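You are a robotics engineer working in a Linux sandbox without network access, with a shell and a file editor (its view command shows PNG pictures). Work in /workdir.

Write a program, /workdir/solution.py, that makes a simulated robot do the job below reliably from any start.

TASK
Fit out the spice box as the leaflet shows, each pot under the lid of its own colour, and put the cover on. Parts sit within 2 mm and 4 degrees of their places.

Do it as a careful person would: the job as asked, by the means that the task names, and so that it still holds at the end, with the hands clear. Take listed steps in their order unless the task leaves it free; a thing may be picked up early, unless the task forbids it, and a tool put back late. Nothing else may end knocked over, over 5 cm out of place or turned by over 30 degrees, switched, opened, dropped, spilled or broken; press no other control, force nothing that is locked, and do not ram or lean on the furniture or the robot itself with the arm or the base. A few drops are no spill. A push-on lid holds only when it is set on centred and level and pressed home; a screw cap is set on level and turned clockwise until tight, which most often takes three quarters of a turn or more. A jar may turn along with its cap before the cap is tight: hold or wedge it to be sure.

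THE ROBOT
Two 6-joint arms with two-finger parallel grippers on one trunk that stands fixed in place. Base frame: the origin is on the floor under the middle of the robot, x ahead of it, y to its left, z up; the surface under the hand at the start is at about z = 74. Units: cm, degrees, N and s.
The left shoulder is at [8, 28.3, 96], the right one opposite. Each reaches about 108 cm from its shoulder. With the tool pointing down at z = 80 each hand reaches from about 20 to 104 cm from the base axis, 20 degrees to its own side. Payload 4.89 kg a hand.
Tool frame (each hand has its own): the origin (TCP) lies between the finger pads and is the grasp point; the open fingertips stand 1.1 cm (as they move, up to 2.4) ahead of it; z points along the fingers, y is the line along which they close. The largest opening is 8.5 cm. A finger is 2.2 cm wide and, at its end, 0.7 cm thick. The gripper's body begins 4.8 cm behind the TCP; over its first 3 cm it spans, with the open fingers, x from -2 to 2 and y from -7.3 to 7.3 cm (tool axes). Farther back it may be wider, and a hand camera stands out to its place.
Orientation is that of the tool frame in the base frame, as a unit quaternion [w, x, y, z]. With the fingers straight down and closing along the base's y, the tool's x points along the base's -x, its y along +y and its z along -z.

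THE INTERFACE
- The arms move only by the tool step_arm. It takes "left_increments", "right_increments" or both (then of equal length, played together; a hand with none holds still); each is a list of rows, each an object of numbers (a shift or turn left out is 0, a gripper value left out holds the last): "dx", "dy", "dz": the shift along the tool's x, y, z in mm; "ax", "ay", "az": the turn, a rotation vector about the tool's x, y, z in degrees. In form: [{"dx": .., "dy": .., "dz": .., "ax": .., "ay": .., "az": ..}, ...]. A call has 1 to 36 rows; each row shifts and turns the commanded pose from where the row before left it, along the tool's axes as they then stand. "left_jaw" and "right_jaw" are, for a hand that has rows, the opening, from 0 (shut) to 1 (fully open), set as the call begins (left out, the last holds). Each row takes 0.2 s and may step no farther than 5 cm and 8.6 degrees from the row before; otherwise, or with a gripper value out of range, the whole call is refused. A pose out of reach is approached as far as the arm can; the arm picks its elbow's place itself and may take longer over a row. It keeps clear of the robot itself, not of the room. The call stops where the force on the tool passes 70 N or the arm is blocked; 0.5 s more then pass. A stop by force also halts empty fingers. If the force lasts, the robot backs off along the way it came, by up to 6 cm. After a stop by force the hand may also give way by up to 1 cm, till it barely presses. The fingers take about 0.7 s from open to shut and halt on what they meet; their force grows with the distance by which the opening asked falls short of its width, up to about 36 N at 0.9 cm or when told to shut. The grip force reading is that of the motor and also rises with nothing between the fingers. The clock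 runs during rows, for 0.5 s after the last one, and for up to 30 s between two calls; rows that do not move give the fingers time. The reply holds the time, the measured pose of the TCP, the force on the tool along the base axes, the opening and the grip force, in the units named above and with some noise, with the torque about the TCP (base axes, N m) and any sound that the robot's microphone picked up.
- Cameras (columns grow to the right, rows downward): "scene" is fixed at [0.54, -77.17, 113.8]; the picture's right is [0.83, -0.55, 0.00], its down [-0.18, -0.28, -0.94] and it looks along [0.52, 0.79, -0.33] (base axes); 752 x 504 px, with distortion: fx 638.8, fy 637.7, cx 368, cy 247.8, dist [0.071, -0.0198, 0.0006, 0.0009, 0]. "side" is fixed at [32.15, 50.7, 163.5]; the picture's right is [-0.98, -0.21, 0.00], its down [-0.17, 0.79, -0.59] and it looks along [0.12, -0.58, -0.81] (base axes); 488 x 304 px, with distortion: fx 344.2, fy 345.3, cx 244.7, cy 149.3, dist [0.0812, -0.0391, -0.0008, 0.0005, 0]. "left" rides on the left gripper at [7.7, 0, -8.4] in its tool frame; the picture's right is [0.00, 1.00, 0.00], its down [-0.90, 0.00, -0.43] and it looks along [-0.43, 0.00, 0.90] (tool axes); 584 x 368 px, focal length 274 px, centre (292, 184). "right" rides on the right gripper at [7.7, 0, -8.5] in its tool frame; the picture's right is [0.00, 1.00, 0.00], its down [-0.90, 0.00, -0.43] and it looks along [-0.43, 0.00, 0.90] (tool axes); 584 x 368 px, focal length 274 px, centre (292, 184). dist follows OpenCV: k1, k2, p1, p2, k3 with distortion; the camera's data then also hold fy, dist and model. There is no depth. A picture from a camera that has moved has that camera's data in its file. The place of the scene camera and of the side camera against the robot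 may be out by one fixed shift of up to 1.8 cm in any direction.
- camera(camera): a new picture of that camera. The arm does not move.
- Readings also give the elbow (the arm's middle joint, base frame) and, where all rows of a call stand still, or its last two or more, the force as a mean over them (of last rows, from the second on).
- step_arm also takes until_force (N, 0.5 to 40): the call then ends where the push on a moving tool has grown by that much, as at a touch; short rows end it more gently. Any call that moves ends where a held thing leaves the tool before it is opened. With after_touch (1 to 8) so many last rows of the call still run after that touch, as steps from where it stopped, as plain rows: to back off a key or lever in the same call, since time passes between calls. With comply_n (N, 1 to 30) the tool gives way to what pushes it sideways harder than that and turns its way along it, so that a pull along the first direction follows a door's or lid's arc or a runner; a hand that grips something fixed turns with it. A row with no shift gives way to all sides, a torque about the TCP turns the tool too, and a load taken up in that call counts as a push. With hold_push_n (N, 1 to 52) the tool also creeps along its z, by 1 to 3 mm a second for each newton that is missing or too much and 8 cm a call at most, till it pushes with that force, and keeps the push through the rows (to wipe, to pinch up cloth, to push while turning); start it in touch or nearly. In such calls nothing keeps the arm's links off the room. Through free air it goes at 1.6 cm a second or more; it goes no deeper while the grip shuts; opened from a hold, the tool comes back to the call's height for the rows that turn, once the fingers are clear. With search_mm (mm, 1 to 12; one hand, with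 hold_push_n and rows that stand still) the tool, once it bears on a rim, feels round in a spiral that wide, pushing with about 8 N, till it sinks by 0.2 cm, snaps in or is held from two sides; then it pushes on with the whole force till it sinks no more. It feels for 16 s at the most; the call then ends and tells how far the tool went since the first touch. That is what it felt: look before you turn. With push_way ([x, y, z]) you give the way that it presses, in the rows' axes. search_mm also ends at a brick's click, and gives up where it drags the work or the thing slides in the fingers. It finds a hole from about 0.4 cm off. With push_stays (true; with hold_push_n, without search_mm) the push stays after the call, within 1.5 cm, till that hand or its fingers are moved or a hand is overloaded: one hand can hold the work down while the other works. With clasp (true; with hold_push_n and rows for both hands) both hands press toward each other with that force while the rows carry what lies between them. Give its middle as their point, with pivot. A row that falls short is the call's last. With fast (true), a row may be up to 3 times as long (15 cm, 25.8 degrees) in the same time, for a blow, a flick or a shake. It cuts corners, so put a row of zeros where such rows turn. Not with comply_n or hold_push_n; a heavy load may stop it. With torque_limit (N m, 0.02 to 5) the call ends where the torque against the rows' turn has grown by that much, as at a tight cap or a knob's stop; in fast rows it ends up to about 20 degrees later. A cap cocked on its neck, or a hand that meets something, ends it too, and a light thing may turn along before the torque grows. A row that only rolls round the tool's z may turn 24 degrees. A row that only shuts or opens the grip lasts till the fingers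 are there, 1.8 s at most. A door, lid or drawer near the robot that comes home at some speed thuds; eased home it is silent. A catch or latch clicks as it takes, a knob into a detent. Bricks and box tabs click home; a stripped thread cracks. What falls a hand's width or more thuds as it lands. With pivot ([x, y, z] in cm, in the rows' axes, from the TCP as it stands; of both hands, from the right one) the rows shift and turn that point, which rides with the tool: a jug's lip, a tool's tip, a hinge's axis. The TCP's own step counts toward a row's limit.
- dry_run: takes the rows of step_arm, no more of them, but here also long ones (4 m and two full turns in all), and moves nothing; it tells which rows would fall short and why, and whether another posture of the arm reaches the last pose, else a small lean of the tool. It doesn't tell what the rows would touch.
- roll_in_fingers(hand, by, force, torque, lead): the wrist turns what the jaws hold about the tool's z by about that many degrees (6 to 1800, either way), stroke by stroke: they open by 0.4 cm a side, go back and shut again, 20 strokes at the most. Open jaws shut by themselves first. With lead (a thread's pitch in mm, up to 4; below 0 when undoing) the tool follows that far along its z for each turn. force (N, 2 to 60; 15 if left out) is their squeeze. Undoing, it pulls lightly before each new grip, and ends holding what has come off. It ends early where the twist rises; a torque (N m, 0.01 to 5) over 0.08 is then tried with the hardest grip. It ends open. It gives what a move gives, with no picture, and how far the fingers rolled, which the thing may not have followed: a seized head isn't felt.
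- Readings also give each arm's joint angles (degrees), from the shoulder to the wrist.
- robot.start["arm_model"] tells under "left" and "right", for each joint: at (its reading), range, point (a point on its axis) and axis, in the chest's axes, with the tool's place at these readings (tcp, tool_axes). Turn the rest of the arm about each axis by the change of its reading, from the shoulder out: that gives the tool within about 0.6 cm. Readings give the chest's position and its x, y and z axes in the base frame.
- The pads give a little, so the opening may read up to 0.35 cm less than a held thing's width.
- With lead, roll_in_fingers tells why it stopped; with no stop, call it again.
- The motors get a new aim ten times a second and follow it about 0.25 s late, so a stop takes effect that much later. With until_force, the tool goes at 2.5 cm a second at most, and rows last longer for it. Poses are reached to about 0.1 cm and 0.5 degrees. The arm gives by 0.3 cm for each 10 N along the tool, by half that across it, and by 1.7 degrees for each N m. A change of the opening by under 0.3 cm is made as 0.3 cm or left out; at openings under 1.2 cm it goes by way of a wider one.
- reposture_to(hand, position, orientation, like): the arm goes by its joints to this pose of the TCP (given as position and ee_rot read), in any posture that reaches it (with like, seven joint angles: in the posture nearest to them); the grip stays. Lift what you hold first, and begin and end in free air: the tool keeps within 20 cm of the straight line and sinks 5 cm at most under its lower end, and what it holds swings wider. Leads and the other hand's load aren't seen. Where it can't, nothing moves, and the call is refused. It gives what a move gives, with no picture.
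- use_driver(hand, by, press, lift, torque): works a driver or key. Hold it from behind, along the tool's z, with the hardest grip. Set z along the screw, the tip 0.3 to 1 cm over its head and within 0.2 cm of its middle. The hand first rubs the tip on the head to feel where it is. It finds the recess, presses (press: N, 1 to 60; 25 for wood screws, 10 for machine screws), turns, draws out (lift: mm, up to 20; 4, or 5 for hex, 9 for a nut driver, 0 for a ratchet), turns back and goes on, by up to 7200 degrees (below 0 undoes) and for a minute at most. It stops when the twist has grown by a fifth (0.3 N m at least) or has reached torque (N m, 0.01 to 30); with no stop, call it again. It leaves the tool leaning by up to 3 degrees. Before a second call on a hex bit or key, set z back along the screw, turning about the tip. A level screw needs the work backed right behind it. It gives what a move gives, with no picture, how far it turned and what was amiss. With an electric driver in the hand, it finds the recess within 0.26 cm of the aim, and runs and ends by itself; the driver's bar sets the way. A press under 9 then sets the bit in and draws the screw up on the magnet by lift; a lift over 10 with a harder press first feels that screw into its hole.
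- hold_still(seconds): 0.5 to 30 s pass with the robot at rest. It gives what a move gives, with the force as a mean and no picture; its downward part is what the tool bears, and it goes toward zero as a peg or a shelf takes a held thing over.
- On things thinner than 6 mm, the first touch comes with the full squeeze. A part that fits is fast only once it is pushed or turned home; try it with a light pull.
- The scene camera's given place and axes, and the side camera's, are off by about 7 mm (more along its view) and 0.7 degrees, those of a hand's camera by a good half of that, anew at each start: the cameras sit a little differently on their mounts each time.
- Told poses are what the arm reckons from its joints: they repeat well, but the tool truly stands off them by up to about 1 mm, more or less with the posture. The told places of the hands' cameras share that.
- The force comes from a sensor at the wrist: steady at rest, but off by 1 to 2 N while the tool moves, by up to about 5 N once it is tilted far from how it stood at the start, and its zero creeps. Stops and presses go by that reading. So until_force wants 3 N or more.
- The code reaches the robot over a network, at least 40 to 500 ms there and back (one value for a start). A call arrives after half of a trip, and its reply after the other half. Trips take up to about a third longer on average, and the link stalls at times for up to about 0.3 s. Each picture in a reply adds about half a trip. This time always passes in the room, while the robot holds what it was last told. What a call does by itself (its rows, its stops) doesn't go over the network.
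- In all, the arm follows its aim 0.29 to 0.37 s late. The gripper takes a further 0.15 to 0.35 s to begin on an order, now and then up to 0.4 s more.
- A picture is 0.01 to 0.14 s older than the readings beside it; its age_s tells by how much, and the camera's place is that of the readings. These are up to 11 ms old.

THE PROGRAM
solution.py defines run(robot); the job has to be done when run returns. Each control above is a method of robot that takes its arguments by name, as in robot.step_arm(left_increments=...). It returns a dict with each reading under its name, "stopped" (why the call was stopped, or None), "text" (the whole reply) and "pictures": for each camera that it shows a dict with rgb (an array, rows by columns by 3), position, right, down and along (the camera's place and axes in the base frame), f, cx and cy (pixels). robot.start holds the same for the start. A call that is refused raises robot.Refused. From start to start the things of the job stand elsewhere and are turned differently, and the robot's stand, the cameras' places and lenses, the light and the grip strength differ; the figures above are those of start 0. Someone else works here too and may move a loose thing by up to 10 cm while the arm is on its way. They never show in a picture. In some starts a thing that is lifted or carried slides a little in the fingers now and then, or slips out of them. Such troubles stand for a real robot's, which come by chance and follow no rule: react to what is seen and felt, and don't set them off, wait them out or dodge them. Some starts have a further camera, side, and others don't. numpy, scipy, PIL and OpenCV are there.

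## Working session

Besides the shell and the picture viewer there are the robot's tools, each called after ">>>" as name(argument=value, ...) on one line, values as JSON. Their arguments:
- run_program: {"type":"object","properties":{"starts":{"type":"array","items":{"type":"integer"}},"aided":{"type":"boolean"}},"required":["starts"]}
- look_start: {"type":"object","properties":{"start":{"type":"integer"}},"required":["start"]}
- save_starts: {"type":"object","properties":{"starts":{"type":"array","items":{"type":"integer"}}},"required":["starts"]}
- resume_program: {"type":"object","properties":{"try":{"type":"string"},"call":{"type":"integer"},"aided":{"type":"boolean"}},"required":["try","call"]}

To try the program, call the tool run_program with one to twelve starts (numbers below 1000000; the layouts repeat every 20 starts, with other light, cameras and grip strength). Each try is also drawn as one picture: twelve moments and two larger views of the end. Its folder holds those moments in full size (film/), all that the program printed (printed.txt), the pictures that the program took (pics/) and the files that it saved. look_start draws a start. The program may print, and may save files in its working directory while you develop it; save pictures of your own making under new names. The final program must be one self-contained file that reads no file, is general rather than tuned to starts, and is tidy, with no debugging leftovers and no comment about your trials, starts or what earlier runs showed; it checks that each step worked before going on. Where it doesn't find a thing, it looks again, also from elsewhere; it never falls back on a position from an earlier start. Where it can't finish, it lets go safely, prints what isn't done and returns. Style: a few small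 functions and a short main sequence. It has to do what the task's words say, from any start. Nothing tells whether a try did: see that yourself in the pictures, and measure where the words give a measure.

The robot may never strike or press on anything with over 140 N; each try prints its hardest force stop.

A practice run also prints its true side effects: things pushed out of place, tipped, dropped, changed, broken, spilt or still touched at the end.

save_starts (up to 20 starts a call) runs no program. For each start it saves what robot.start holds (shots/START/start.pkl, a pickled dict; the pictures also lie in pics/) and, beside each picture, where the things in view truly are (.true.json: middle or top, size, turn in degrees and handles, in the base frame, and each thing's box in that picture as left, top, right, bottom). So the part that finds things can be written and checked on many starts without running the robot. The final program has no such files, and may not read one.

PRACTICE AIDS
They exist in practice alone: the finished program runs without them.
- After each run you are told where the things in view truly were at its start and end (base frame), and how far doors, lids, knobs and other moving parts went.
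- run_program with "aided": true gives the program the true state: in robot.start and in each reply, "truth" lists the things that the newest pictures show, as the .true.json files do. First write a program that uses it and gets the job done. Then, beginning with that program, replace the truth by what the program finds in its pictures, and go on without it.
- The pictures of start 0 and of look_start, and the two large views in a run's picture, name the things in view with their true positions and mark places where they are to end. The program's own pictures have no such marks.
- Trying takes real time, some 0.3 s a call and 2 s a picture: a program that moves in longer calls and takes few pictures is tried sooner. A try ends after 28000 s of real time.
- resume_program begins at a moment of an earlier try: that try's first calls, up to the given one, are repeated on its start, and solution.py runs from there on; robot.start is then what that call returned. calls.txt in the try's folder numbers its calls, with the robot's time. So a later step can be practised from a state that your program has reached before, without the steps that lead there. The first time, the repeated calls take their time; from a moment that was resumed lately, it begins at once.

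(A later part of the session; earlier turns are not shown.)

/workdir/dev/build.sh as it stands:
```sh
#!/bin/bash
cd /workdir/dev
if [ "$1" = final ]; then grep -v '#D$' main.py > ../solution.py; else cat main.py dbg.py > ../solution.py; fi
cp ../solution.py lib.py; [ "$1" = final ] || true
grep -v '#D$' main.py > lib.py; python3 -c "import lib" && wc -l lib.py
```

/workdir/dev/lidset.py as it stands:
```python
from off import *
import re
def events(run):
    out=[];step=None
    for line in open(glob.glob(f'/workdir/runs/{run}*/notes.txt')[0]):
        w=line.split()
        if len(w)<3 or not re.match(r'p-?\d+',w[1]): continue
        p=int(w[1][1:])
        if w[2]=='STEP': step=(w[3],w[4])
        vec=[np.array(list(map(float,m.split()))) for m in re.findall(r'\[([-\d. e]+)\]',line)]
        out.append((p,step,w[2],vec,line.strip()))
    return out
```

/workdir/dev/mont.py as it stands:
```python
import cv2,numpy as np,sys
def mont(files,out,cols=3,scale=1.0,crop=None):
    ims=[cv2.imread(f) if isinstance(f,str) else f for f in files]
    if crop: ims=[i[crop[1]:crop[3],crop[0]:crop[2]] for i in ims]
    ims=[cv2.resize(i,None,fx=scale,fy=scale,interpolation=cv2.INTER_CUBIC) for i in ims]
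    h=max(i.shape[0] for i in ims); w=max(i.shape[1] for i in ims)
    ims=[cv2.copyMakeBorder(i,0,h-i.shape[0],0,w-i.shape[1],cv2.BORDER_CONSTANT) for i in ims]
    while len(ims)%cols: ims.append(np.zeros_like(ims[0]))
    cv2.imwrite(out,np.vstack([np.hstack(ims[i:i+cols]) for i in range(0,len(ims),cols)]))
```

```bash
cd /workdir/dev && sed -n 330,800p main.py
```

```text
def tint(views, kind, T):
    """Colour of a pot's band or a lid's top, from the darker spots, which have no glare."""
    if kind.paint is None:
        return np.zeros(2)
    spots = np.vstack([sample(view.image, pixels)[seen] for view in views for pixels, _, seen in [outline(view, kind.paint, T)]])
    if len(spots) < 10:
        return np.zeros(2)
    r, g, b = np.median(spots[spots.sum(1) <= np.quantile(spots.sum(1), 0.35)], 0) + 4
    return np.log([r / g, b / g])


# ---------------------------------------------------------------- moving

class Arm:
    def __init__(self, robot, side):
        self.robot, self.side, self.sign, self.reply = robot, side, 1 if side == "left" else -1, robot.start
        self.aim = self.pose  # the commanded pose
        self.mount = np.eye(4)  # the camera's true pose against its told one
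        self.base = None  # the box's base as this hand measures it
        self.part = self.hold = self.grip = None  # what it carries, that part's pose in the tool frame, the opening on it

    @property
    def holds(self):
        return self.part is not None and self.width > self.grip - 0.3

    @property
    def width(self):
        return self.reply[f"{self.side}_width"]

    @property
    def pose(self):
        T = frame(*self.reply[f"{self.side}_position"])
        T[:3, :3] = Rotation.from_quat(np.roll(self.reply[f"{self.side}_ee_rot"], -1)).as_matrix()
        return T

    def rows(self, goals, stride, swing=8):
        rows, at = [], self.aim
        for goal in goals:
            shift, turn = goal[:3, 3] - at[:3, 3], unframe(inv(at) @ goal)[3:]
            n = int(np.ceil(max(norm(shift) / stride, norm(turn) / swing) - 1e-6))
            for i in range(n):
                local = (at @ frame(0, 0, 0, *turn * i / n))[:3, :3].T @ shift
                rows.append(dict(zip(("dx", "dy", "dz", "ax", "ay", "az"), map(float, np.r_[local * 10, turn] / n))))
            at = goal
        return rows

    def reaches(self, *goals):
        reply = self.robot.dry_run(**{f"{self.side}_increments": self.rows(goals, 10, 20)})
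        return f"{self.side} hand would fall short" not in reply

    def near(self, goal):
        miss = unframe(inv(goal) @ self.pose)
        return norm(miss[:3]) < 0.5 and norm(miss[3:]) < 1.5

    def move(self, *goals, stride=4.0, still=1, opening=None, **options):
        """Go through the goals along straight lines; tells whether the last one was reached."""
        rows, goal = self.rows(goals, stride) + [{}] * still, goals[-1] if goals else self.aim
        if opening is not None:
            options[f"{self.side}_jaw"] = float(np.clip(opening / 8.5, 0, 1))
        for start in range(0, len(rows), 36):
            self.reply = self.robot.step_arm(**{f"{self.side}_increments": rows[start:start + 36]}, **options)
            if self.reply["stopped"] or "out of reach" in self.reply["text"]:
                if 'until_force' not in options: note('SHORT', self.side, fmt(goal), fmt(self.pose), self.reply['text'].splitlines()[-2:])  #D
                self.aim = self.pose
                return False
        if not self.near(goal):
            note('LAG', fmt(inv(goal) @ self.pose))  #D
            self.reply = self.robot.hold_still(seconds=1)
        self.aim = goal
        return True

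    def go(self, *goals, **options):
        if not self.move(*goals, **options):
            raise Mishap(f"the {self.side} hand was held up: {self.reply['stopped'] or 'out of reach'}")

    def over(self, goal):
        """Way to a goal that passes above all parts and does not wind the wrist the wrong way round."""
        start, end = raised(self.aim, TRAVEL_HEIGHT), raised(goal, TRAVEL_HEIGHT)
        unwound = [frame(*(start + end)[:3, 3] / 2) @ DOWN] if abs(heading(start) - heading(end)) > 160 else []
        return start, *unwound, end, goal

    def park(self):
        rest = frame(45, 52 * self.sign, 105) @ DOWN
        if not self.near(rest) and not self.move(raised(self.aim, 95), rest):
            self.reply = self.robot.reposture_to(hand=self.side, position=rest[:3, 3].tolist(), orientation=[0, 0, 1, 0],
                                                 like=self.robot.start[f"{self.side}_joint angles"])
            self.aim = self.pose

    def look(self, viewpoint=None):
        if viewpoint is not None:
            self.move(*self.over(viewpoint), opening=8.5)
        return View(self.robot.camera(camera=self.side)["pictures"][self.side], self.mount, self.pose, self.width)

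    def look_at(self, T, distance, yaw, pitch=0, farthest=np.inf):
        viewpoint = pointing(yaw, pitch)
        viewpoint[:3, 3] = T[:3, 3] + 2 * UP - viewpoint[:3, :3] @ (LENS + distance * GAZE)
        viewpoint[0, 3] = min(viewpoint[0, 3], farthest)
        return self.look(viewpoint)

    def carry(self, *poses, **options):
        self.go(*(T @ inv(self.hold) for T in poses), **options)

    def centre_on(self, T):
        """Take out the arm's own small miss, so that the carried part stands right over T."""
        for _ in range(4):
            miss = (T - self.pose @ self.hold)[:2, 3]
            if norm(miss) < 0.055:
                break
            self.go(frame(*0.6 * miss) @ self.aim, still=0)
        note('  centred', _, miss.round(2))  #D

    def let_go(self):
        self.move(opening=self.width + 0.9, still=5)
        self.part = self.hold = None
        self.move(raised(frame(z=3) @ self.aim, TRAVEL_HEIGHT), stride=2)


def pointing(yaw, pitch):
    """Tool orientation, turned from straight down. A positive pitch raises the camera's side."""
    return frame(az=yaw) @ frame(ay=pitch) @ DOWN


def hand_points(width):
    """Points on the outside of fingers, gripper body, wrist and camera, in the tool frame."""
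    tip = tip_reach(width)
    fingers = [(x, side * (width / 2 + y), tip - z) for x in (-1.1, 0, 1.1) for side in (-1, 1) for y, z in ((0.8, 0), (1.5, 3))]
    slabs = (2, 7.3, -4.8), (4, 7.3, -9), (5.5, 5.5, -14), (6, 6, -18), (6, 6, -22), (6, 6, -30)
    body = [(i * x, j * y, z) for x, y, z in slabs for i in (-1, 0, 1) for j in (-1, 0, 1)]
    return np.array(fingers + body + [(10, y, -7) for y in (-4, 0, 4)])


def gaps(points, parts):
    """Least distance of the points from each of the bodies of the parts."""
    return [np.maximum(norm(local[:, :2], axis=1) - radius, abs(local[:, 2] - height / 2) - height / 2).min()
            for part in parts for local in [transform(inv(part.pose), points)] for radius, height in part.kind.bodies]


def upright_grasps(part):
    """Tool poses that hold a standing part by its knob or its wall, each with how awkward it is."""
    for yaw in range(-90, 91, 15):
        for pitch in (0, -10, 10, -20, 20):
            tips = frame(z=part.kind.tip + 1.1 * abs(np.sin(np.radians(pitch)))) @ pointing(yaw - heading(part.pose), pitch)
            yield 0.001 * abs(yaw) + 0.03 * abs(pitch), part.pose @ tips @ frame(z=-tip_reach(part.kind.grip))


def tipped_grasps(part):
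    """Tool poses across a part that has tipped over; awkward ones are those that can't stand it up in one go."""
    x, y, z = part.pose[:3, 2]
    for way in (1, -1):
        yaw, tilt = np.degrees([np.arctan2(way * y, way * x), way * np.arccos(z)])
        for pitch in range(PITCH_RANGE[0], PITCH_RANGE[1], 10):
            left_over = abs(pitch - tilt - np.clip(pitch - tilt, *PITCH_RANGE))
            tool = frame(*part.middle[:3, 3]) @ pointing(yaw, pitch) @ frame(z=0.8 - tip_reach(2 * part.kind.radius))
            yield 0.03 * left_over + 0.01 * abs(pitch) + 0.003 * abs(yaw), tool


# ---------------------------------------------------------------- the job

class Job:
    def __init__(self, robot):
        self.right, self.left = self.arms = Arm(robot, "right"), Arm(robot, "left")
        self.arm = self.right  # the one at work; the other is parked
        self.board = None  # middle of the felt board
        self.base, self.loose, self.fitted = None, [], {}
        self.surveys, self.views = 0, {}

    def use(self, arm):
        (self.left if arm is self.right else self.right).park()
        self.arm = arm
        return arm

    def calibrate(self, arm):
        """Find the empty base, and from several views of it how the camera sits on the hand."""
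        for x, y in ((55, 8), (45, -5), (65, 15), (55, 8)):
            arm.mount = np.eye(4)
            overview = self.use(arm).look(frame(x, y * arm.sign, 113, ay=10) @ DOWN)
            rough = search([overview], "base", grid((63, 0), (28, 24), 0.6), 6)[0]
            note('overview', fmt(rough.pose), rough.support)  #D
            if rough.support < 0.6:
                continue
            views = [arm.look_at(rough.pose, 28, 0, 10)]
            base = search(views, "base", grid(rough.pose[:2, 3], (5, 5), 0.6), 4)[0].pose
            views[0].pose = frame(z=BOARD_TOP - base[2, 3]) @ views[0].pose
            base = frame(*base[:2, 3], BOARD_TOP, az=heading(base))
            for distance, yaw, pitch in ((19, 0, 10), (20, 0, -15), (22, 40, -5), (22, 80, -5), (22, -80, -5)):
                arm.mount = inv(views[0].told) @ views[0].pose
                views.append(arm.look_at(base, distance, yaw * arm.sign, pitch))
                base, support = refine(views, EMPTY_BASE, base, (1, 1, 0.3, 0.3, 0.3, 5) + (0.5,) * 6, (8, 6, 4, 3, 2, 1.5))
            note('calibrated', fmt(base), support, fmt(inv(views[0].told) @ views[0].pose))  #D
            if support > 0.72:
                arm.mount, arm.base, self.base = inv(views[0].told) @ views[0].pose, base, Part("base", base)
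                self.board = base[:2, 3] - (2, 0)
                return
        raise Mishap("the box's base was not found")

    def survey(self):
        """Look over the board, each time from other places, and list the loose parts."""
        swing = (0, 25, -25)[self.surveys % 3]
        self.surveys += 1
        stands = (-11, 10, 0), (6, 10, 0), (6, 32, 0), (-11, 32, 0), (-6, 22, 65), (-6, 22, -65)
        self.views = {arm: [self.use(arm).look(frame(*self.board + (x, y * arm.sign), 96.5) @ pointing(yaw + swing, 0))
                            for x, y, yaw in stands] for arm in self.arms}
        self.list_parts()

    def find(self, name, spots, most, tipped=False):
        """Search the spots on each half of the board in the views of the hand on that side."""
        halves = [(views, spots[(spots[:, 1] - self.board[1]) * arm.sign > -4]) for arm, views in self.views.items()]
        return [part for views, half in halves if len(half) for part in search(views, name, half, most, tipped)]

    def list_parts(self):
        base = max(self.find("base", grid(self.base.pose[:2, 3], (13, 13), 0.6), 3), key=lambda part: part.support)
        if base.support > 0.55 and apart(base.pose, self.base.pose) > 0.4:
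            self.base = base
        found = [part for name, step, most in (("plate", 0.6, 3), ("cover", 0.6, 3), ("pot", 0.4, 9), ("lid", 0.4, 14)) if self.to_do(name)
                 for part in self.find(name, grid(self.board, (22, 52), step), most) if not part.overlaps(self.base)]
        self.sort_out(found)
        sure = [part for part in self.loose if part.support > 0.5]
        for name in KINDS:
            if sum(part.name == name for part in sure) < len(self.to_do(name)):
                found += self.strays(name, sure)
        self.sort_out(found)
        for part in self.loose: note(' found', part.name, fmt(part.pose), part.support, part.tint, '' if part.upright else 'TIPPED')  #D

    def strays(self, name, known):
        """Parts of one kind that lie in the box or have tipped over."""
        found = []
        if name == STEPS[len(self.fitted)][0]:
            spots = np.vstack([grid(self.base.pose[:2, 3], (7, 7), 0.4, level) for level in (KINDS[name].seat, 2.2, 4.8)])
            found += [part for part in self.find(name, spots, 6)
                      if not any(part.overlaps(other) for other in self.fitted.values() if other.name == name)]
        if KINDS[name].tipped:
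            spots = grid(self.board, (20, 52), 0.5)
            for part in (self.base, *known):
                spots = spots[norm(spots[:, :2] - part.middle[:2, 3], axis=1) > part.kind.radius + 1]
            found += self.find(name, spots, 4, tipped=True)
        return found

    def sort_out(self, found):
        """Keep the best-supported finds that leave each other room, as many of each kind as are still wanted."""
        self.loose = []
        for part in sorted(found, key=lambda part: -part.support):
            wanted = len(self.to_do(part.name)) - sum(other.name == part.name for other in self.loose)
            if part.support > 0.38 and wanted and not any(part.overlaps(other) for other in self.loose):
                self.loose.append(part)

    def to_do(self, name):
        return [colour for other, colour in STEPS if other == name and (name, colour) not in self.fitted]

    def choose(self, name, colour):
        """The loose part of this kind and colour, if there is one."""
        parts, colours = [part for part in self.loose if part.name == name], self.to_do(name)
        if not parts or colour is None:
            return next(iter(parts), None)
        cost = np.array([[norm(part.tint - TINTS[c]) ** 2 for part in parts] for c in colours])
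        return {colours[i]: parts[j] for i, j in zip(*linear_sum_assignment(cost))}.get(colour)

    def inspect(self, arm, part):
        """Measure a part from two sides, close by."""
        swing, foot = (0, 20, -20)[self.surveys % 3], part.pose if part.upright else frame(z=-2) @ part.middle
        views = [arm.look_at(foot, 19, yaw + swing, farthest=self.board[0] + 16) for yaw in (-60, 60)]
        seen = measure(views, part, (0.3, 0.3, 0.3, 6, 6, 3))
        note(' inspect', fmt(seen.pose), seen.support, 'moved', fmt(inv(part.pose) @ seen.pose))  #D
        if seen.support < 0.45:
            raise Mishap(f"the {part.name} is not where it was")
        part.pose = seen.pose
        if not part.overlaps(self.base):
            part.tint = seen.tint

    def sits(self, part, colour):
        """Whether the part lies in its place, and down on its seat all round."""
        seat = self.base.pose @ frame(*WELLS.get(colour, (0, 0)), part.kind.seat)
        rim = part.kind.edges[:40 if colour else 64, :3]
        moved = transform(inv(seat) @ part.pose, rim)
        rise = moved[:, 2] - rim[:, 2]
        if apart(seat, part.pose) < 3: note(' sits', moved[:, :2].mean(0), rise.min(), rise.max())  #D
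        return norm(moved[:, :2].mean(0)) < 0.25 and -0.6 < rise.max() < 0.6 * part.kind.depth

    def others(self, part):
        return [other for other in (self.base, *self.loose, *self.fitted.values()) if other is not part]

    def best_way(self, arm, part, width, choices, approach):
        """Of (cost, tool pose) choices, the way to the reachable one that keeps best clear of all else."""
        def total(choice):
            points = transform(choice[1], hand_points(width + 2.5))
            leaflet = (self.board[0] + 17.7 - points[:, 0]) * 0.89 + (points[:, 2] - 74) * 0.45
            room = np.array([points[:, 2].min() - 74, leaflet.min(), *gaps(points, self.others(part))])
            return choice[0] + (np.clip(1.2 - room, 0, None) ** 2).sum()

        for _, tool in sorted(choices, key=total)[:40]:
            way = *arm.over(approach(tool)), tool
            if arm.reaches(*way):
                note(' way', total((_, tool)), _, fmt(tool @ DOWN))  #D
                return way
            note(' unreachable', total((_, tool)), fmt(tool @ DOWN))  #D
        raise Mishap(f"the {part.name} is out of reach")

    def pick(self, arm, part):
        width, grasps = (part.kind.grip, upright_grasps) if part.upright else (2 * part.kind.radius - 0.2, tipped_grasps)
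        *way, tool = self.best_way(arm, part, width, grasps(part), lambda tool: tool @ frame(z=-5))
        arm.go(*way, opening=width + 2.5)
        T, support = refine([arm.look()], part.kind.edges, part.pose, (0.2, 0.2, 0.03, 0.5, 0.5, 2))
        note(' pre', fmt(inv(part.pose) @ T), support)  #D
        if support < 0.35 or apart(T, part.pose) > 0.4:
            raise Mishap(f"the {part.name} has been moved")
        part.pose = T
        arm.go(tool, stride=0.5, until_force=8)
        arm.move(opening=width - 0.5, still=6)
        note(' grip', arm.width, arm.reply[arm.side + '_gripper_force'], arm.reply[arm.side + '_wrist_force'])  #D
        if abs(arm.width - width) > 0.35:
            raise Mishap(f"the fingers missed the {part.name}")
        arm.part, arm.hold, arm.grip = part, inv(arm.pose) @ part.pose, arm.width
        arm.carry(raised(frame(z=3) @ part.pose, CARRY_HEIGHT), stride=1.5)

    def check_hold(self, arm):
        """Measure how the carried part sits in the fingers. Gives the view, with that part masked."""
        view, kind = arm.look(), arm.part.kind
        pads = arm.pose @ frame(z=tip_reach(kind.grip) - 0.6)
        T, support = locate([view], kind.edges, arm.pose @ arm.hold, (0.04, 0.06, 0.3, 1, 8, 4), pads, (0.02, 0.1, 0.1, 0.5, 2, 3))
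        note(' hold', fmt(inv(pads) @ T @ inv(arm.pose @ arm.hold) @ pads), support, arm.width)  #D
        if support < 0.3 or not arm.holds:
            raise Mishap(f"the {arm.part.name} has slipped")
        arm.hold = inv(arm.pose) @ T
        view.hide(transform(T, np.vstack([kind.edges[:, :3] * (1.03, 1.03, level) for level in (0, 1)])))
        return view

    def place_of(self, arm, colour):
        """Pose of the carried part in its seat, turned so that the fingers have room there."""
        x, y = WELLS.get(colour, (0, 0))
        turn = -heading(inv(arm.hold))
        turn = turn + 45 * np.sign(x * y) * (arm.part.name == "pot") if colour else 90 * round(turn / 90)
        return arm.base @ frame(x, y, arm.part.kind.seat, az=turn)

    def insert(self, arm, colour):
        """Lower the carried part gently into its place; where it catches, measure anew and try a little aside."""
        kind = arm.part.kind
        if apart(arm.base, self.base.pose) > 0.5:
            arm.base = self.base.pose
        for aside in ((0, 0), (0, 0), (0.15, 0), (-0.15, 0), (0, 0.15), (0, -0.15), (0.3, 0), (-0.3, 0)):
            stand = raised(self.place_of(arm, colour), CARRY_HEIGHT) @ inv(arm.hold)
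            arm.go(raised(arm.aim, stand[2, 3]), frame(az=heading(stand)) @ frame(3.5) @ frame(az=-heading(stand)) @ stand, stride=3)
            base, support = locate([self.check_hold(arm)], SHOULDER, arm.base, (0.3, 0.3, 0.01, 0.01, 0.01, 2))
            note(' base', fmt(inv(arm.base) @ base), support)  #D
            if support < 0.55:
                raise Mishap("the base is not where it was")
            arm.base = self.base.pose = base
            seat = frame(*aside) @ self.place_of(arm, colour)
            arm.carry(raised(seat, CARRY_HEIGHT), frame(z=kind.depth + 1.5) @ seat, stride=2)
            if arm.move(frame(z=-1.2) @ arm.aim, stride=0.25, until_force=5):
                arm.centre_on(seat)
                arm.move(frame(z=-kind.depth - 0.9) @ arm.aim, stride=0.1, until_force=5)
            note('  down', aside, fmt(inv(seat) @ arm.pose @ arm.hold), (arm.reply['stopped'] or '')[:70])  #D
            if (arm.pose @ arm.hold - seat)[2, 3] < 0.45 * kind.depth and arm.holds:
                arm.part.pose = seat
                return arm.let_go()
        raise Mishap(f"the {arm.part.name} does not go in")

    def set_down(self, arm):
        """Put the carried part on a free spot of the board, as upright as the hand can turn it."""
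        part, (x, _, z) = arm.part, arm.hold[:3, 2]
        pitch, choices = np.clip(np.degrees(np.arctan2(x, -z)), *PITCH_RANGE), []
        for spot in grid(self.board + (0, 12 * arm.sign), np.subtract((13, 22), part.kind.radius), 2, 0.2):
            crowding = max(0, part.kind.radius + 4 - min(gaps(spot[None] + UP, self.others(part)))) ** 2
            for yaw in (-90, 90) if abs(pitch) > 25 else (0,):
                tool = pointing(yaw, pitch)
                points = transform(tool @ arm.hold, part.kind.edges[:, :3] * (1, 1, 1 if part.kind.tipped else 0))
                tool[:3, 3] = spot - (*points[:, :2].mean(0), points[:, 2].min())
                choices.append((crowding + 0.02 * apart(tool, arm.pose), tool))
        *way, _ = self.best_way(arm, part, arm.width, choices, lambda tool: frame(z=2) @ tool)
        arm.go(*way, stride=2)
        arm.move(frame(z=-3) @ arm.aim, stride=0.2, until_force=4)

    def free_hands(self):
        for arm in self.arms:
            if arm.holds:
                self.set_down(arm)
            if arm.width < 8:
                arm.let_go()
            arm.park()

    def fit(self, name, colour):
        """Bring one part to its place, until it is seen to sit there. After a mishap, look over the board again."""
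        for _ in range(12):
            try:
                note('STEP', name, colour)  #D
                part = self.choose(name, colour)
                if part is None:
                    raise Mishap(f"the {name} is not to be seen")
                if not part.overlaps(self.base):
                    self.use(self.left if part.pose[1, 3] > self.board[1] else self.right)
                self.inspect(self.arm, part)
                if self.sits(part, colour):
                    self.loose.remove(part)
                    self.fitted[name, colour] = part
                    return
                if self.choose(name, colour) is part:
                    self.pick(self.arm, part)
                    if not part.upright:
                        raise Mishap(f"the {name} has to be stood up first")
                    self.insert(self.arm, colour)
            except Mishap as mishap:
                print(f"{mishap}; looking again")
                note('MISHAP', mishap)  #D
                self.free_hands()
                self.survey()
        raise Mishap(f"the {name} could not be fitted")


def run(robot):
    job = Job(robot)
    try:
        for arm in job.arms:
            job.calibrate(arm)
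        job.survey()
        for name, colour in STEPS:
            job.fit(name, colour)
        print("The spice box is fitted out and covered.")
    except (Mishap, robot.Refused) as reason:
        left = [f"{colour or ''} {name}".strip() for name, colour in STEPS if (name, colour) not in job.fitted]
        print(f"Stopped: {reason}. Not done: {', '.join(left)}.")
    job.free_hands()
```

```bash
cd /workdir/dev && cat dbg.py prologue.txt exp.txt off.py tlist.py; ls; ls ../runs
```

```text
import pickle as _pk, traceback as _tb, sys as _sys
LOG, NOTES, NOW = [], [], [0]
def fmt(T): return '[' + ' '.join(f'{x:.2f}' for x in unframe(T)) + ']'
def note(*a):
    NOTES.append(f'{NOW[0]:6.1f} p{len(LOG)-1:03d} ' + ' '.join(f'{x:.2f}' if isinstance(x, (float, np.floating)) else str(np.round(x, 2)) if isinstance(x, np.ndarray) else str(x) for x in a))
_vinit = View.__init__
def _vi(self, picture, mount, tool, width):
    _vinit(self, picture, mount, tool, width)
    LOG.append(dict(picture={k: picture[k] for k in ('rgb', 'f', 'cx', 'cy', 'position', 'right', 'down', 'along')}, mount=mount, tool=tool, width=width, t=NOW[0], tag='/'.join(_sys._getframe(i).f_code.co_name for i in (3, 4, 5))))
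View.__init__ = _vi
_look = Arm.look
def _lk(self, *a, **k):
    v = _look(self, *a, **k); LOG[-1].update(side=self.side, hold=self.hold, base=self.base, part=self.part and self.part.name); return v
Arm.look = _lk
_move = Arm.move
def _mv(self, *a, **k):
    r = _move(self, *a, **k); NOW[0] = self.reply['time_s']
    extra = [f'{k}: {v}' for k, v in self.reply.items() if ('sound' in k or 'hear' in k or 'micro' in k) and v]
    if extra: note('SOUND', extra)
    if self.reply['stopped'] and 'as much as was asked' not in self.reply['stopped']: note('STOPPED', self.reply['stopped'], self.width, fmt(self.pose))
    return r
Arm.move = _mv
_run = run
def run(robot):
    try: _run(robot)
    except BaseException: note(_tb.format_exc()); raise
    finally:
        _pk.dump(LOG, open('log.pkl', 'wb')); open('notes.txt', 'w').write('\n'.join(NOTES) + '\n')

def upset(robot, wanted):
    """Practice only: lay some parts on their side or back."""
    arms = {s: Arm(robot, s) for s in ('left', 'right')}
    things = {}
    for cam in ('scene', 'left', 'right'):
        for t in robot.camera(camera=cam)['truth']: things[t['name']] = t
    for t in robot.start['truth']: things.setdefault(t['name'], t)
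    board = np.array(next(t for n, t in things.items() if 'felt' in n)['centre'][:2])
    ps = [t for n, t in things.items() if 'pot' in n or 'plate' in n or 'cover' in n or 'base' in n]
    def room(t):
        return min(norm(np.subtract(t['centre'], o['centre'])[:2]) - o['size'][0] / 2 for o in ps if o is not t)
    for kind, turn in wanted:
        c = [t for t in ps if t['name'].endswith(kind) and t.get('tilt', 0) < 3 and 'done' not in t and t['centre'][0] < board[0] + 12]
        if not c: continue
        t = max(c, key=room); t['done'] = 1
        x, y, z = t['centre']; k = KINDS[kind]
        side = 'left' if y > board[1] else 'right'; arm = arms[side]
        arms['left' if side == 'right' else 'right'].park()
        P = frame(x, y, z - t['size'][2] / 2, az=90 * arm.sign)
        g = 25 if kind == 'pot' else 32
        tool = P @ frame(z=k.tip + 1.1 * np.sin(np.radians(g))) @ frame(ay=-g) @ frame(z=tip_reach(k.grip)) @ DOWN
        arm.move(*arm.over(tool @ frame(z=-5)), opening=k.grip + 2)
        arm.move(tool, stride=1); arm.move(opening=0, still=6)
        hold = inv(arm.pose) @ P
        note('UPSET', t['name'], turn, arm.width, fmt(tool))
        Q = frame(x, y, BOARD_TOP + (4.5 if turn < 110 else 9.5)) @ frame(az=90 * arm.sign) @ frame(ay=turn) @ frame(z=-t['size'][2] / 2)
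        arm.move(frame(z=4 if turn < 110 else 9) @ arm.aim, Q @ inv(hold), stride=2)
        if turn < 110: arm.move(frame(z=-2.0) @ arm.aim, stride=.5, until_force=5)
        arm.move(opening=6.5, still=6)
        arm.move(frame(z=12) @ arm.aim, frame(x, y, 98) @ DOWN, opening=8.5)
    robot.start = robot.hold_still(seconds=1)

def _run(robot):
    upset(robot, [('lid', 120), ('lid', 122), ('lid', 124), ('pot', 118)])
    job = Job(robot)
    for arm in job.arms: job.calibrate(arm)
    job.survey()
    seen = {}
    for arm in job.arms:
        for t in robot.camera(camera=arm.side)['truth'] + robot.camera(camera='scene')['truth']: seen[t['name']] = t
    for t in seen.values():
        if t.get('tilt', 0) > 60:
            arm = job.use(job.left if t['centre'][1] > job.board[1] else job.right)
            for yaw in (-70, 0, 70):
                arm.look_at(frame(*t['centre'][:2], BOARD_TOP), 19, yaw)
            note('TIPPED', t)
import pickle,json,glob,numpy as np,cv2,time
from mont import mont
import lib as S
np.set_printoptions(precision=2,suppress=True,linewidth=200)
inv=np.linalg.inv
def load(run):
    return pickle.load(open(glob.glob(f'/workdir/runs/{run}*/log.pkl')[0],'rb'))
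def view(l):
    v=S.View(l['picture'],l['mount'],l['tool'],l['width']); v.rgb=l['picture']['rgb']; v.tool=l['tool']; v.tag=l['tag']; v.width=l['width']; return v
def truth(s):
    th={}
    for f in glob.glob(f'/workdir/shots/{s%20}/pics/*.true.json'):
        for t in json.load(open(f))['things']: th[t['name']]=t
    return th
def fmt(T): return '[' + ' '.join(f'{x:.2f}' for x in S.unframe(T)) + ']'
def draw(v,items=(),scale=1,centre=None,size=None,gamma=1):
    rgb=v.rgb if gamma==1 else (255*(v.rgb/255.)**gamma).astype(np.uint8)
    o=np.zeros(2)
    if centre is not None:
        c=np.round(centre if len(centre)==2 else v.project(np.array([centre]))[0]).astype(int); o=c-size//2
        rgb=cv2.warpAffine(rgb,np.float32([[1,0,-o[0]],[0,1,-o[1]]]),(size,size))
    im=cv2.resize(rgb[...,::-1],None,fx=scale,fy=scale,interpolation=cv2.INTER_CUBIC)
    for (shape,T),col in zip(items,[(0,0,255),(0,255,0),(255,128,0),(255,0,255)]*9):
        p,n,seen=S.outline(v,shape,T)
        for q in p[seen]: cv2.circle(im,tuple(((q-o+.5)*scale*8-4).astype(int).tolist()),8+scale,col,-1,cv2.LINE_AA,3)
    return im
from lidset import *
import sys
def job_for(base, fitted=()):
    j=S.Job.__new__(S.Job); j.base=S.Part('base',base); j.board=base[:2,3]-(2,0); j.loose=[]; j.fitted={}
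    for n,c in fitted: j.fitted[n,c]=S.Part(n,base@S.frame(*S.WELLS.get(c,(0,0)),S.KINDS[n].seat))
    return j
class A:
    def __init__(s,g): s.sign=g
def test(run,i0,fitted=()):
    L=load(run); vs=[view(l) for l in L[i0:i0+12]]
    j=job_for(L[i0+11]['base'],fitted); t=time.time(); j.views={A(-1):vs[:6],A(1):vs[6:]}; j.list_parts()
    print(run,i0,'%.0fs'%(time.time()-t))
    for p in sorted(j.loose,key=lambda p:p.name): print('   ',p.name,'%.2f'%p.support,p.middle[:3,3].round(1),p.pose[:3,2].round(1),p.tint,[c for c in j.to_do(p.name) if j.choose(p.name,c) is p])
if __name__=='__main__':
    test('008_start28',47,S.STEPS[:3]); test('010_start22',14); test('010_start26',14); test('008_start27',14)
CAL.pkl
COL.pkl
FOUND.pkl
P.pkl
P2.pkl
build.sh
core.py
dbg.py
exp.txt
exp2.py
exp2.txt
exp3.py
exp_slip.txt
explore1.py
geo.py
head.py
lib.py
lidev.py
lidev2.py
lidset.py
m1.py
m2.py
m3.py
main.py
main_v1.py
mont.py
off.py
prologue.txt
srch.py
t1.py
t10.py
t2.py
t3.py
t4.py
t5.py
t6.py
t7.py
t8.py
t9.py
tlist.py
tpot.py
tpot2.py
tsearch.py
002_start3
003_start0
004_start1
005_start1
006_start20
006_start21
006_start22
006_start23
006_start24
006_start25
006_start26
006_start27
006_start28
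006_start29
007_start20
008_start22
008_start27
008_start28
008_start33
009_start28
010_start22
010_start25
010_start26
011_start21
011_start24
012_start24
```

```bash
cd /workdir/dev && ./build.sh && cat ../runs/008_start28/notes.txt | head -80
```

```text
732 lib.py
   4.7 p000 overview [48.70 0.42 75.30 0.03 -0.01 -0.37] 1.00
  24.1 p006 calibrated [48.45 0.07 74.97 0.15 -0.09 -0.84] 0.87 [-0.20 -0.27 -0.20 -0.12 -0.28 0.61]
  32.2 p007 overview [48.92 0.08 75.14 -0.03 -0.01 -0.20] 1.00
  51.6 p013 calibrated [48.46 0.07 74.80 0.08 -0.16 -0.41] 0.89 [-0.24 -0.33 -0.03 0.22 0.33 0.32]
 115.4 p025  found lid [35.27 3.66 74.84 3.26 -0.26 0.00] 0.92 [ 0.02 -0.09]
 115.4 p025  found plate [49.38 36.53 74.86 0.01 -0.25 -17.67] 0.84 None
 115.4 p025  found lid [31.53 27.65 74.73 0.37 -1.32 0.00] 0.83 [ 0.42 -0.26]
 115.4 p025  found pot [61.58 4.67 74.89 0.08 -0.35 -0.00] 0.79 [ 0.02 -0.07]
 115.4 p025  found base [48.42 -0.01 74.73 0.00 -0.65 -0.27] 0.73 None
 115.4 p025  found pot [30.97 16.16 74.85 0.33 0.55 -0.00] 0.72 [-0.09  0.27]
 115.4 p025  found lid [31.53 -33.01 74.75 -1.11 -6.56 -0.00] 0.69 [-0.16 -0.34]
 115.4 p025  found cover [58.88 -21.39 74.75 0.61 0.62 -18.03] 0.54 None
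 115.4 p025  found lid [43.30 -36.40 74.64 6.23 -6.97 0.00] 0.54 [-0.05  0.17]
 115.4 p025  found pot [44.81 -18.16 75.02 1.45 0.86 0.00] 0.51 [-0.16 -0.17]
 115.4 p025  found pot [30.16 -18.56 74.75 0.26 -18.95 0.00] 0.43 [ 0.48 -0.27]
 115.4 p025 STEP plate None
 139.1 p027  inspect [49.25 36.58 74.88 -0.06 -0.11 -17.78] 1.00 moved [-0.14 0.01 0.02 -0.09 0.12 -0.11]
 139.1 p027  grasp 0.00 [0.00 -0.00 3.70 -0.00 -0.00 17.78]
 142.6 p028  pre [-0.04 0.00 0.00 -0.00 0.06 0.05] 0.99
 148.7 p028  grip 1.41 41.20 [-1.2, 0.0, 1.6]
 154.6 p029  hold [-0.03 0.14 0.28 -0.07 0.00 -4.25] 0.81 1.41
 154.6 p029  base [-0.02 0.04 -0.00 -0.00 -0.00 -0.12] 1.00
 161.2 p029   centred 2 [-0.05  0.02]
 165.7 p029   down (0, 0) [0.03 -0.02 0.14 -0.04 -0.08 -0.09] stopped in row 19 (left hand): the force on the tool changed by as muc
 169.8 p029 STEP plate None
 174.9 p031  inspect [48.49 0.07 76.54 0.15 -0.57 -0.43] 0.71 moved [0.06 -0.02 0.04 0.07 -0.41 0.10]
 174.9 p031  sits [ 0.06 -0.03] -0.00 0.09
 174.9 p031 STEP pot red
 186.3 p033  inspect [30.51 -18.78 75.01 -0.29 -26.97 -0.11] 0.82 moved [0.41 -0.22 0.13 -0.56 -8.02 0.00]
 186.3 p033  unreachable 0.00 [-0.00 0.00 4.99 -0.00 -0.00 0.17]
 186.3 p033  unreachable 0.01 [-0.00 0.00 4.99 -0.00 -0.00 -14.83]
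 186.3 p033  unreachable 0.01 [-0.00 0.00 4.99 0.00 -0.00 15.17]
 186.3 p033  unreachable 0.03 [-0.00 0.00 4.99 0.00 -0.00 -29.83]
 186.3 p033  unreachable 0.03 [-0.00 0.00 4.99 -0.00 0.00 30.17]
 186.3 p033  unreachable 0.04 [-0.00 0.00 4.99 -0.00 -0.00 -44.83]
 186.3 p033  unreachable 0.04 [-0.00 0.00 4.99 -0.00 0.00 45.17]
 186.3 p033  unreachable 0.06 [-0.00 0.00 4.99 -0.00 -0.00 -59.83]
 186.3 p033  unreachable 0.06 [-0.00 0.00 4.99 -0.00 -0.00 60.17]
 186.3 p033  unreachable 0.07 [-0.00 0.00 4.99 -0.00 -0.00 -74.83]
 186.3 p033  unreachable 0.07 [-0.00 0.00 4.99 0.00 -0.00 75.17]
 186.3 p033  unreachable 0.09 [-0.00 0.00 4.99 -0.00 -0.00 -89.83]
 186.3 p033  unreachable 0.09 [-0.00 0.00 4.99 -0.00 0.00 90.17]
 186.3 p033  unreachable 0.30 [-0.38 -0.00 5.15 0.02 -10.00 0.17]
 186.3 p033  grasp 0.30 [0.38 0.00 5.15 -0.02 10.00 0.17]
 193.1 p034  pre [-0.01 -0.02 -0.00 0.02 0.01 -0.00] 0.97
 199.0 p034  grip 4.32 40.40 [0.1, 0.7, -0.7]
 205.2 p035  hold [-0.01 -0.06 -0.00 0.09 -0.16 0.98] 0.59 4.32
 205.2 p035  base [-0.07 0.06 -0.00 -0.00 -0.00 -0.04] 1.00
 212.1 p035   centred 2 [ 0.   -0.01]
 216.9 p035   down (0, 0) [0.01 -0.04 0.01 -0.17 0.20 -0.01] stopped in row 20 (right hand): the force on the tool changed by as mu
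 221.1 p035 STEP pot red
 226.9 p037  inspect [51.47 3.26 75.38 0.74 0.91 42.77] 0.72 moved [0.01 0.09 -0.04 0.95 0.73 0.00]
 226.9 p037  sits [0.03 0.06] -0.09 0.00
 226.9 p037 STEP pot green
 233.6 p039  inspect [44.84 -18.25 75.02 0.16 0.05 -0.00] 0.75 moved [0.04 -0.09 0.01 -1.29 -0.81 -0.00]
 233.6 p039  grasp 0.00 [0.00 0.00 4.99 0.00 0.00 0.00]
 237.0 p040  pre [-0.01 0.01 -0.01 -0.03 0.03 0.00] 0.70
 243.1 p040  grip 4.32 40.00 [0.1, -0.2, 3.0]
 247.6 p041  hold [-0.01 -0.04 0.01 -0.12 -0.24 0.02] 0.63 4.32
 247.6 p041  base [0.17 0.03 -0.00 0.00 0.00 0.07] 1.00
 258.7 p041   centred 5 [-0.01 -0.07]
 263.7 p041   down (0, 0) [-0.05 -0.02 0.01 0.10 0.24 0.12] stopped in row 21 (right hand): the force on the tool changed by as mu
 267.8 p041 STEP pot green
 272.9 p043  inspect [51.51 -2.91 75.40 0.11 1.51 -46.06] 0.69 moved [-0.13 -0.02 -0.00 -0.64 1.35 -0.00]
 272.9 p043  sits [-0.    0.04] -0.06 0.05
 272.9 p043 STEP pot blue
 284.0 p045  inspect [31.08 16.07 74.82 0.01 -0.27 -0.00] 0.88 moved [0.11 -0.10 -0.02 -0.33 -0.82 -0.00]
 284.0 p045  grasp 0.00 [-0.00 0.00 4.99 -0.00 0.00 0.00]
 287.5 p046  pre [0.01 0.01 -0.01 -0.04 0.14 -0.00] 0.65
 293.6 p046  grip 4.40 40.30 [0.3, 0.7, 0.7]
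 293.6 p046 SHORT left [31.16 16.03 87.77 -0.18 179.79 -0.13] [-0.   0.   0.2  0.  -0.1  0. ] stopped in row 7 (left hand): the held thing left the tool; the commanded pose is now the measured one
 295.9 p046 STOPPED stopped in row 7 (left hand): the held thing left the tool; the commanded pose is now the measured one 3.04 [31.17 16.04 87.60 -0.18 179.66 -0.18]
 295.9 p046 MISHAP the left hand was held up: stopped in row 7 (left hand): the held thing left the tool; the commanded pose is now the measured one
 370.4 p058  found base [48.34 0.07 74.86 0.02 -0.10 -0.34] 0.91 None
 370.4 p058  found lid [35.01 3.50 74.72 0.67 -1.01 0.00] 0.89 [ 0.03 -0.11]
 370.4 p058  found pot [61.52 4.71 74.92 0.12 0.55 -0.00] 0.84 [ 0.02 -0.07]
 370.4 p058  found lid [31.53 27.67 74.84 2.04 -0.20 0.00] 0.76 [ 0.45 -0.25]
 370.4 p058  found lid [31.43 -32.99 74.89 -3.02 -2.85 -0.00] 0.67 [-0.15 -0.33]
 370.4 p058  found lid [43.23 -36.57 74.87 -2.84 -3.12 -0.00] 0.56 [-0.03  0.18]
 370.4 p058  found cover [58.78 -21.45 74.80 0.20 1.30 -18.03] 0.53 None
```

>>> run_program(starts=[28,22])

```text
start 28: the program ran to its end; ended at 1757 s after 737 calls; force stops 0; side effects: none; picture: runs/013_start28/film.png
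truly, at the start (base frame, cm): well plate middle [49.3, 36.5, 76.5], turned -17.0 degrees; red spice pot middle [29.6, -18.8, 76.8], turned 66.0 degrees; red pot lid middle [31.5, 27.5, 76.0], turned 156.0 degrees; green spice pot middle [44.9, -18.3, 77.0], turned 86.0 degrees; green pot lid middle [31.5, -33.2, 76.0], turned 0.0 degrees; blue spice pot middle [31.1, 16.0, 77.0], turned -77.0 degrees; blue pot lid middle [43.4, -36.6, 76.0], turned 77.0 degrees; white spice pot middle [61.7, 4.7, 77.0], turned -165.0 degrees; white pot lid middle [35.1, 3.4, 76.0], turned -151.0 degrees; spice box cover middle [58.9, -21.3, 78.4], turned 73.0 degrees; spice box base middle [48.5, 0.0, 76.4], turned -90.0 degrees; blue felt board middle [46.5, 0.0, 74.4], turned -90.0 degrees; green trinket case middle [57.0, 66.0, 74.8], turned -96.0 degrees; spice box leaflet middle [83.6, -1.2, 87.3], turned -91.0 degrees
truly, at the end (base frame, cm): well plate middle [48.5, 0.1, 78.2], turned 0.0 degrees; red spice pot middle [51.5, 3.2, 77.4], turned 6.0 degrees; red pot lid middle [51.5, 3.1, 80.0], turned 150.0 degrees; green spice pot middle [51.6, -3.0, 77.4], turned 44.0 degrees; green pot lid middle [51.7, -3.0, 80.0], turned -1.0 degrees; blue spice pot middle [45.4, -3.1, 77.4], turned -21.0 degrees; blue pot lid middle [45.4, -3.0, 80.0], turned 76.0 degrees; white spice pot middle [45.5, 3.1, 77.4], turned 149.0 degrees; white pot lid middle [45.4, 3.1, 80.0], turned -151.0 degrees; spice box cover middle [48.5, 0.0, 80.7], turned 90.0 degrees
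truly, parts that move: brown mailer right inner wall turns from 90 (shut) to 0 (open) degrees: 0 at the start, 0 to 0 on the way, 0 at the end
the left hand was held up: stopped in row 9 (left hand): the held thing left the tool; the commanded pose is now the measured one; looking again
the pot has to be stood up first; looking again
the pot has been moved; looking again
the pot has been moved; looking again
the pot has been moved; looking again
the pot has been moved; looking again
the pot has been moved; looking again
the pot has been moved; looking again
the pot has been moved; looking again
the pot has to be stood up first; looking again
the right hand was held up: stopped in row 7 (right hand): the held thing left the tool; the commanded pose is now the measured one; looking again
The spice box is fitted out and covered.

start 22: the program ran to its end; ended at 668 s after 302 calls; force stops 0; side effects: none; picture: runs/013_start22/film.png
truly, at the start (base frame, cm): well plate middle [63.4, 35.7, 76.5], turned -40.0 degrees; red spice pot middle [38.6, -4.4, 77.0], turned -109.0 degrees; red pot lid middle [58.9, 22.2, 76.0], turned 148.0 degrees; green spice pot middle [68.4, 1.6, 76.8], turned 2.0 degrees; green pot lid middle [50.8, -21.2, 76.0], turned -57.0 degrees; blue spice pot middle [42.3, 14.7, 77.0], turned 46.0 degrees; blue pot lid middle [43.1, -33.1, 75.7], turned 2.0 degrees; white spice pot middle [59.6, -11.3, 77.0], turned -86.0 degrees; white pot lid middle [50.2, 34.5, 76.0], turned 70.0 degrees; spice box cover middle [65.3, -28.5, 78.2], turned -90.0 degrees; spice box base middle [53.5, 5.0, 76.4], turned -90.0 degrees; blue felt board middle [51.5, 5.0, 74.4], turned -90.0 degrees; brass paperweight middle [52.0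, 67.5, 74.8], turned 100.0 degrees; green trinket case middle [62.0, 71.0, 74.8], turned -96.0 degrees; spice box leaflet middle [85.8, 7.5, 87.3], turned -86.0 degrees; red pill case middle [43.0, 67.5, 74.9], turned 90.0 degrees
truly, at the end (base frame, cm): well plate middle [53.5, 5.0, 78.2], turned 0.0 degrees; red spice pot middle [56.6, 8.1, 77.4], turned -64.0 degrees; red pot lid middle [56.6, 8.1, 80.0], turned 148.0 degrees; green spice pot middle [56.6, 1.9, 77.4], turned -43.0 degrees; green pot lid middle [56.6, 1.9, 80.0], turned -57.0 degrees; blue spice pot middle [50.4, 1.9, 77.4], turned 90.0 degrees; blue pot lid middle [50.4, 1.9, 80.0], turned 3.0 degrees; white spice pot middle [50.4, 8.1, 77.4], turned -131.0 degrees; white pot lid middle [50.4, 8.1, 80.0], turned 71.0 degrees; spice box cover middle [53.6, 5.0, 80.7], turned -90.0 degrees; brass paperweight middle [52.0, 67.5, 74.8], turned 100.0 degrees; brown mailer right inner wall middle [48.0, 75.3, 74.1], turned to 0.0 degrees (shut 90.0, open 0.0); green trinket case middle [62.0, 71.0, 74.8], turned -96.0 degrees; brown mailer right wall top middle [48.0, 78.5, 74.1], turned to 0.0 degrees (shut 90.0, open 0.0); brown mailer right outer wall middle [48.0, 81.7, 74.1], turned to -0.0 degrees (shut 90.0, open 0.0); brown mailer right back ear middle [56.4, 82.5, 74.1], turned to 0.0 degrees (shut 90.0, open 0.0)
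truly, parts that move: brown mailer right inner wall turns from 90 (shut) to 0 (open) degrees: 0 at the start, 0 to 0 on the way, 0 at the end; brown mailer right wall top turns from 90 (shut) to 0 (open) degrees: 0 at the start, 0 to 0 on the way, 0 at the end; brown mailer right outer wall turns from 90 (shut) to 0 (open) degrees: -0 at the start, -0 to -0 on the way, -0 at the end; brown mailer right back ear turns from 90 (shut) to 0 (open) degrees: 0 at the start, 0 to 0 on the way, 0 at the end
The spice box is fitted out and covered.
```

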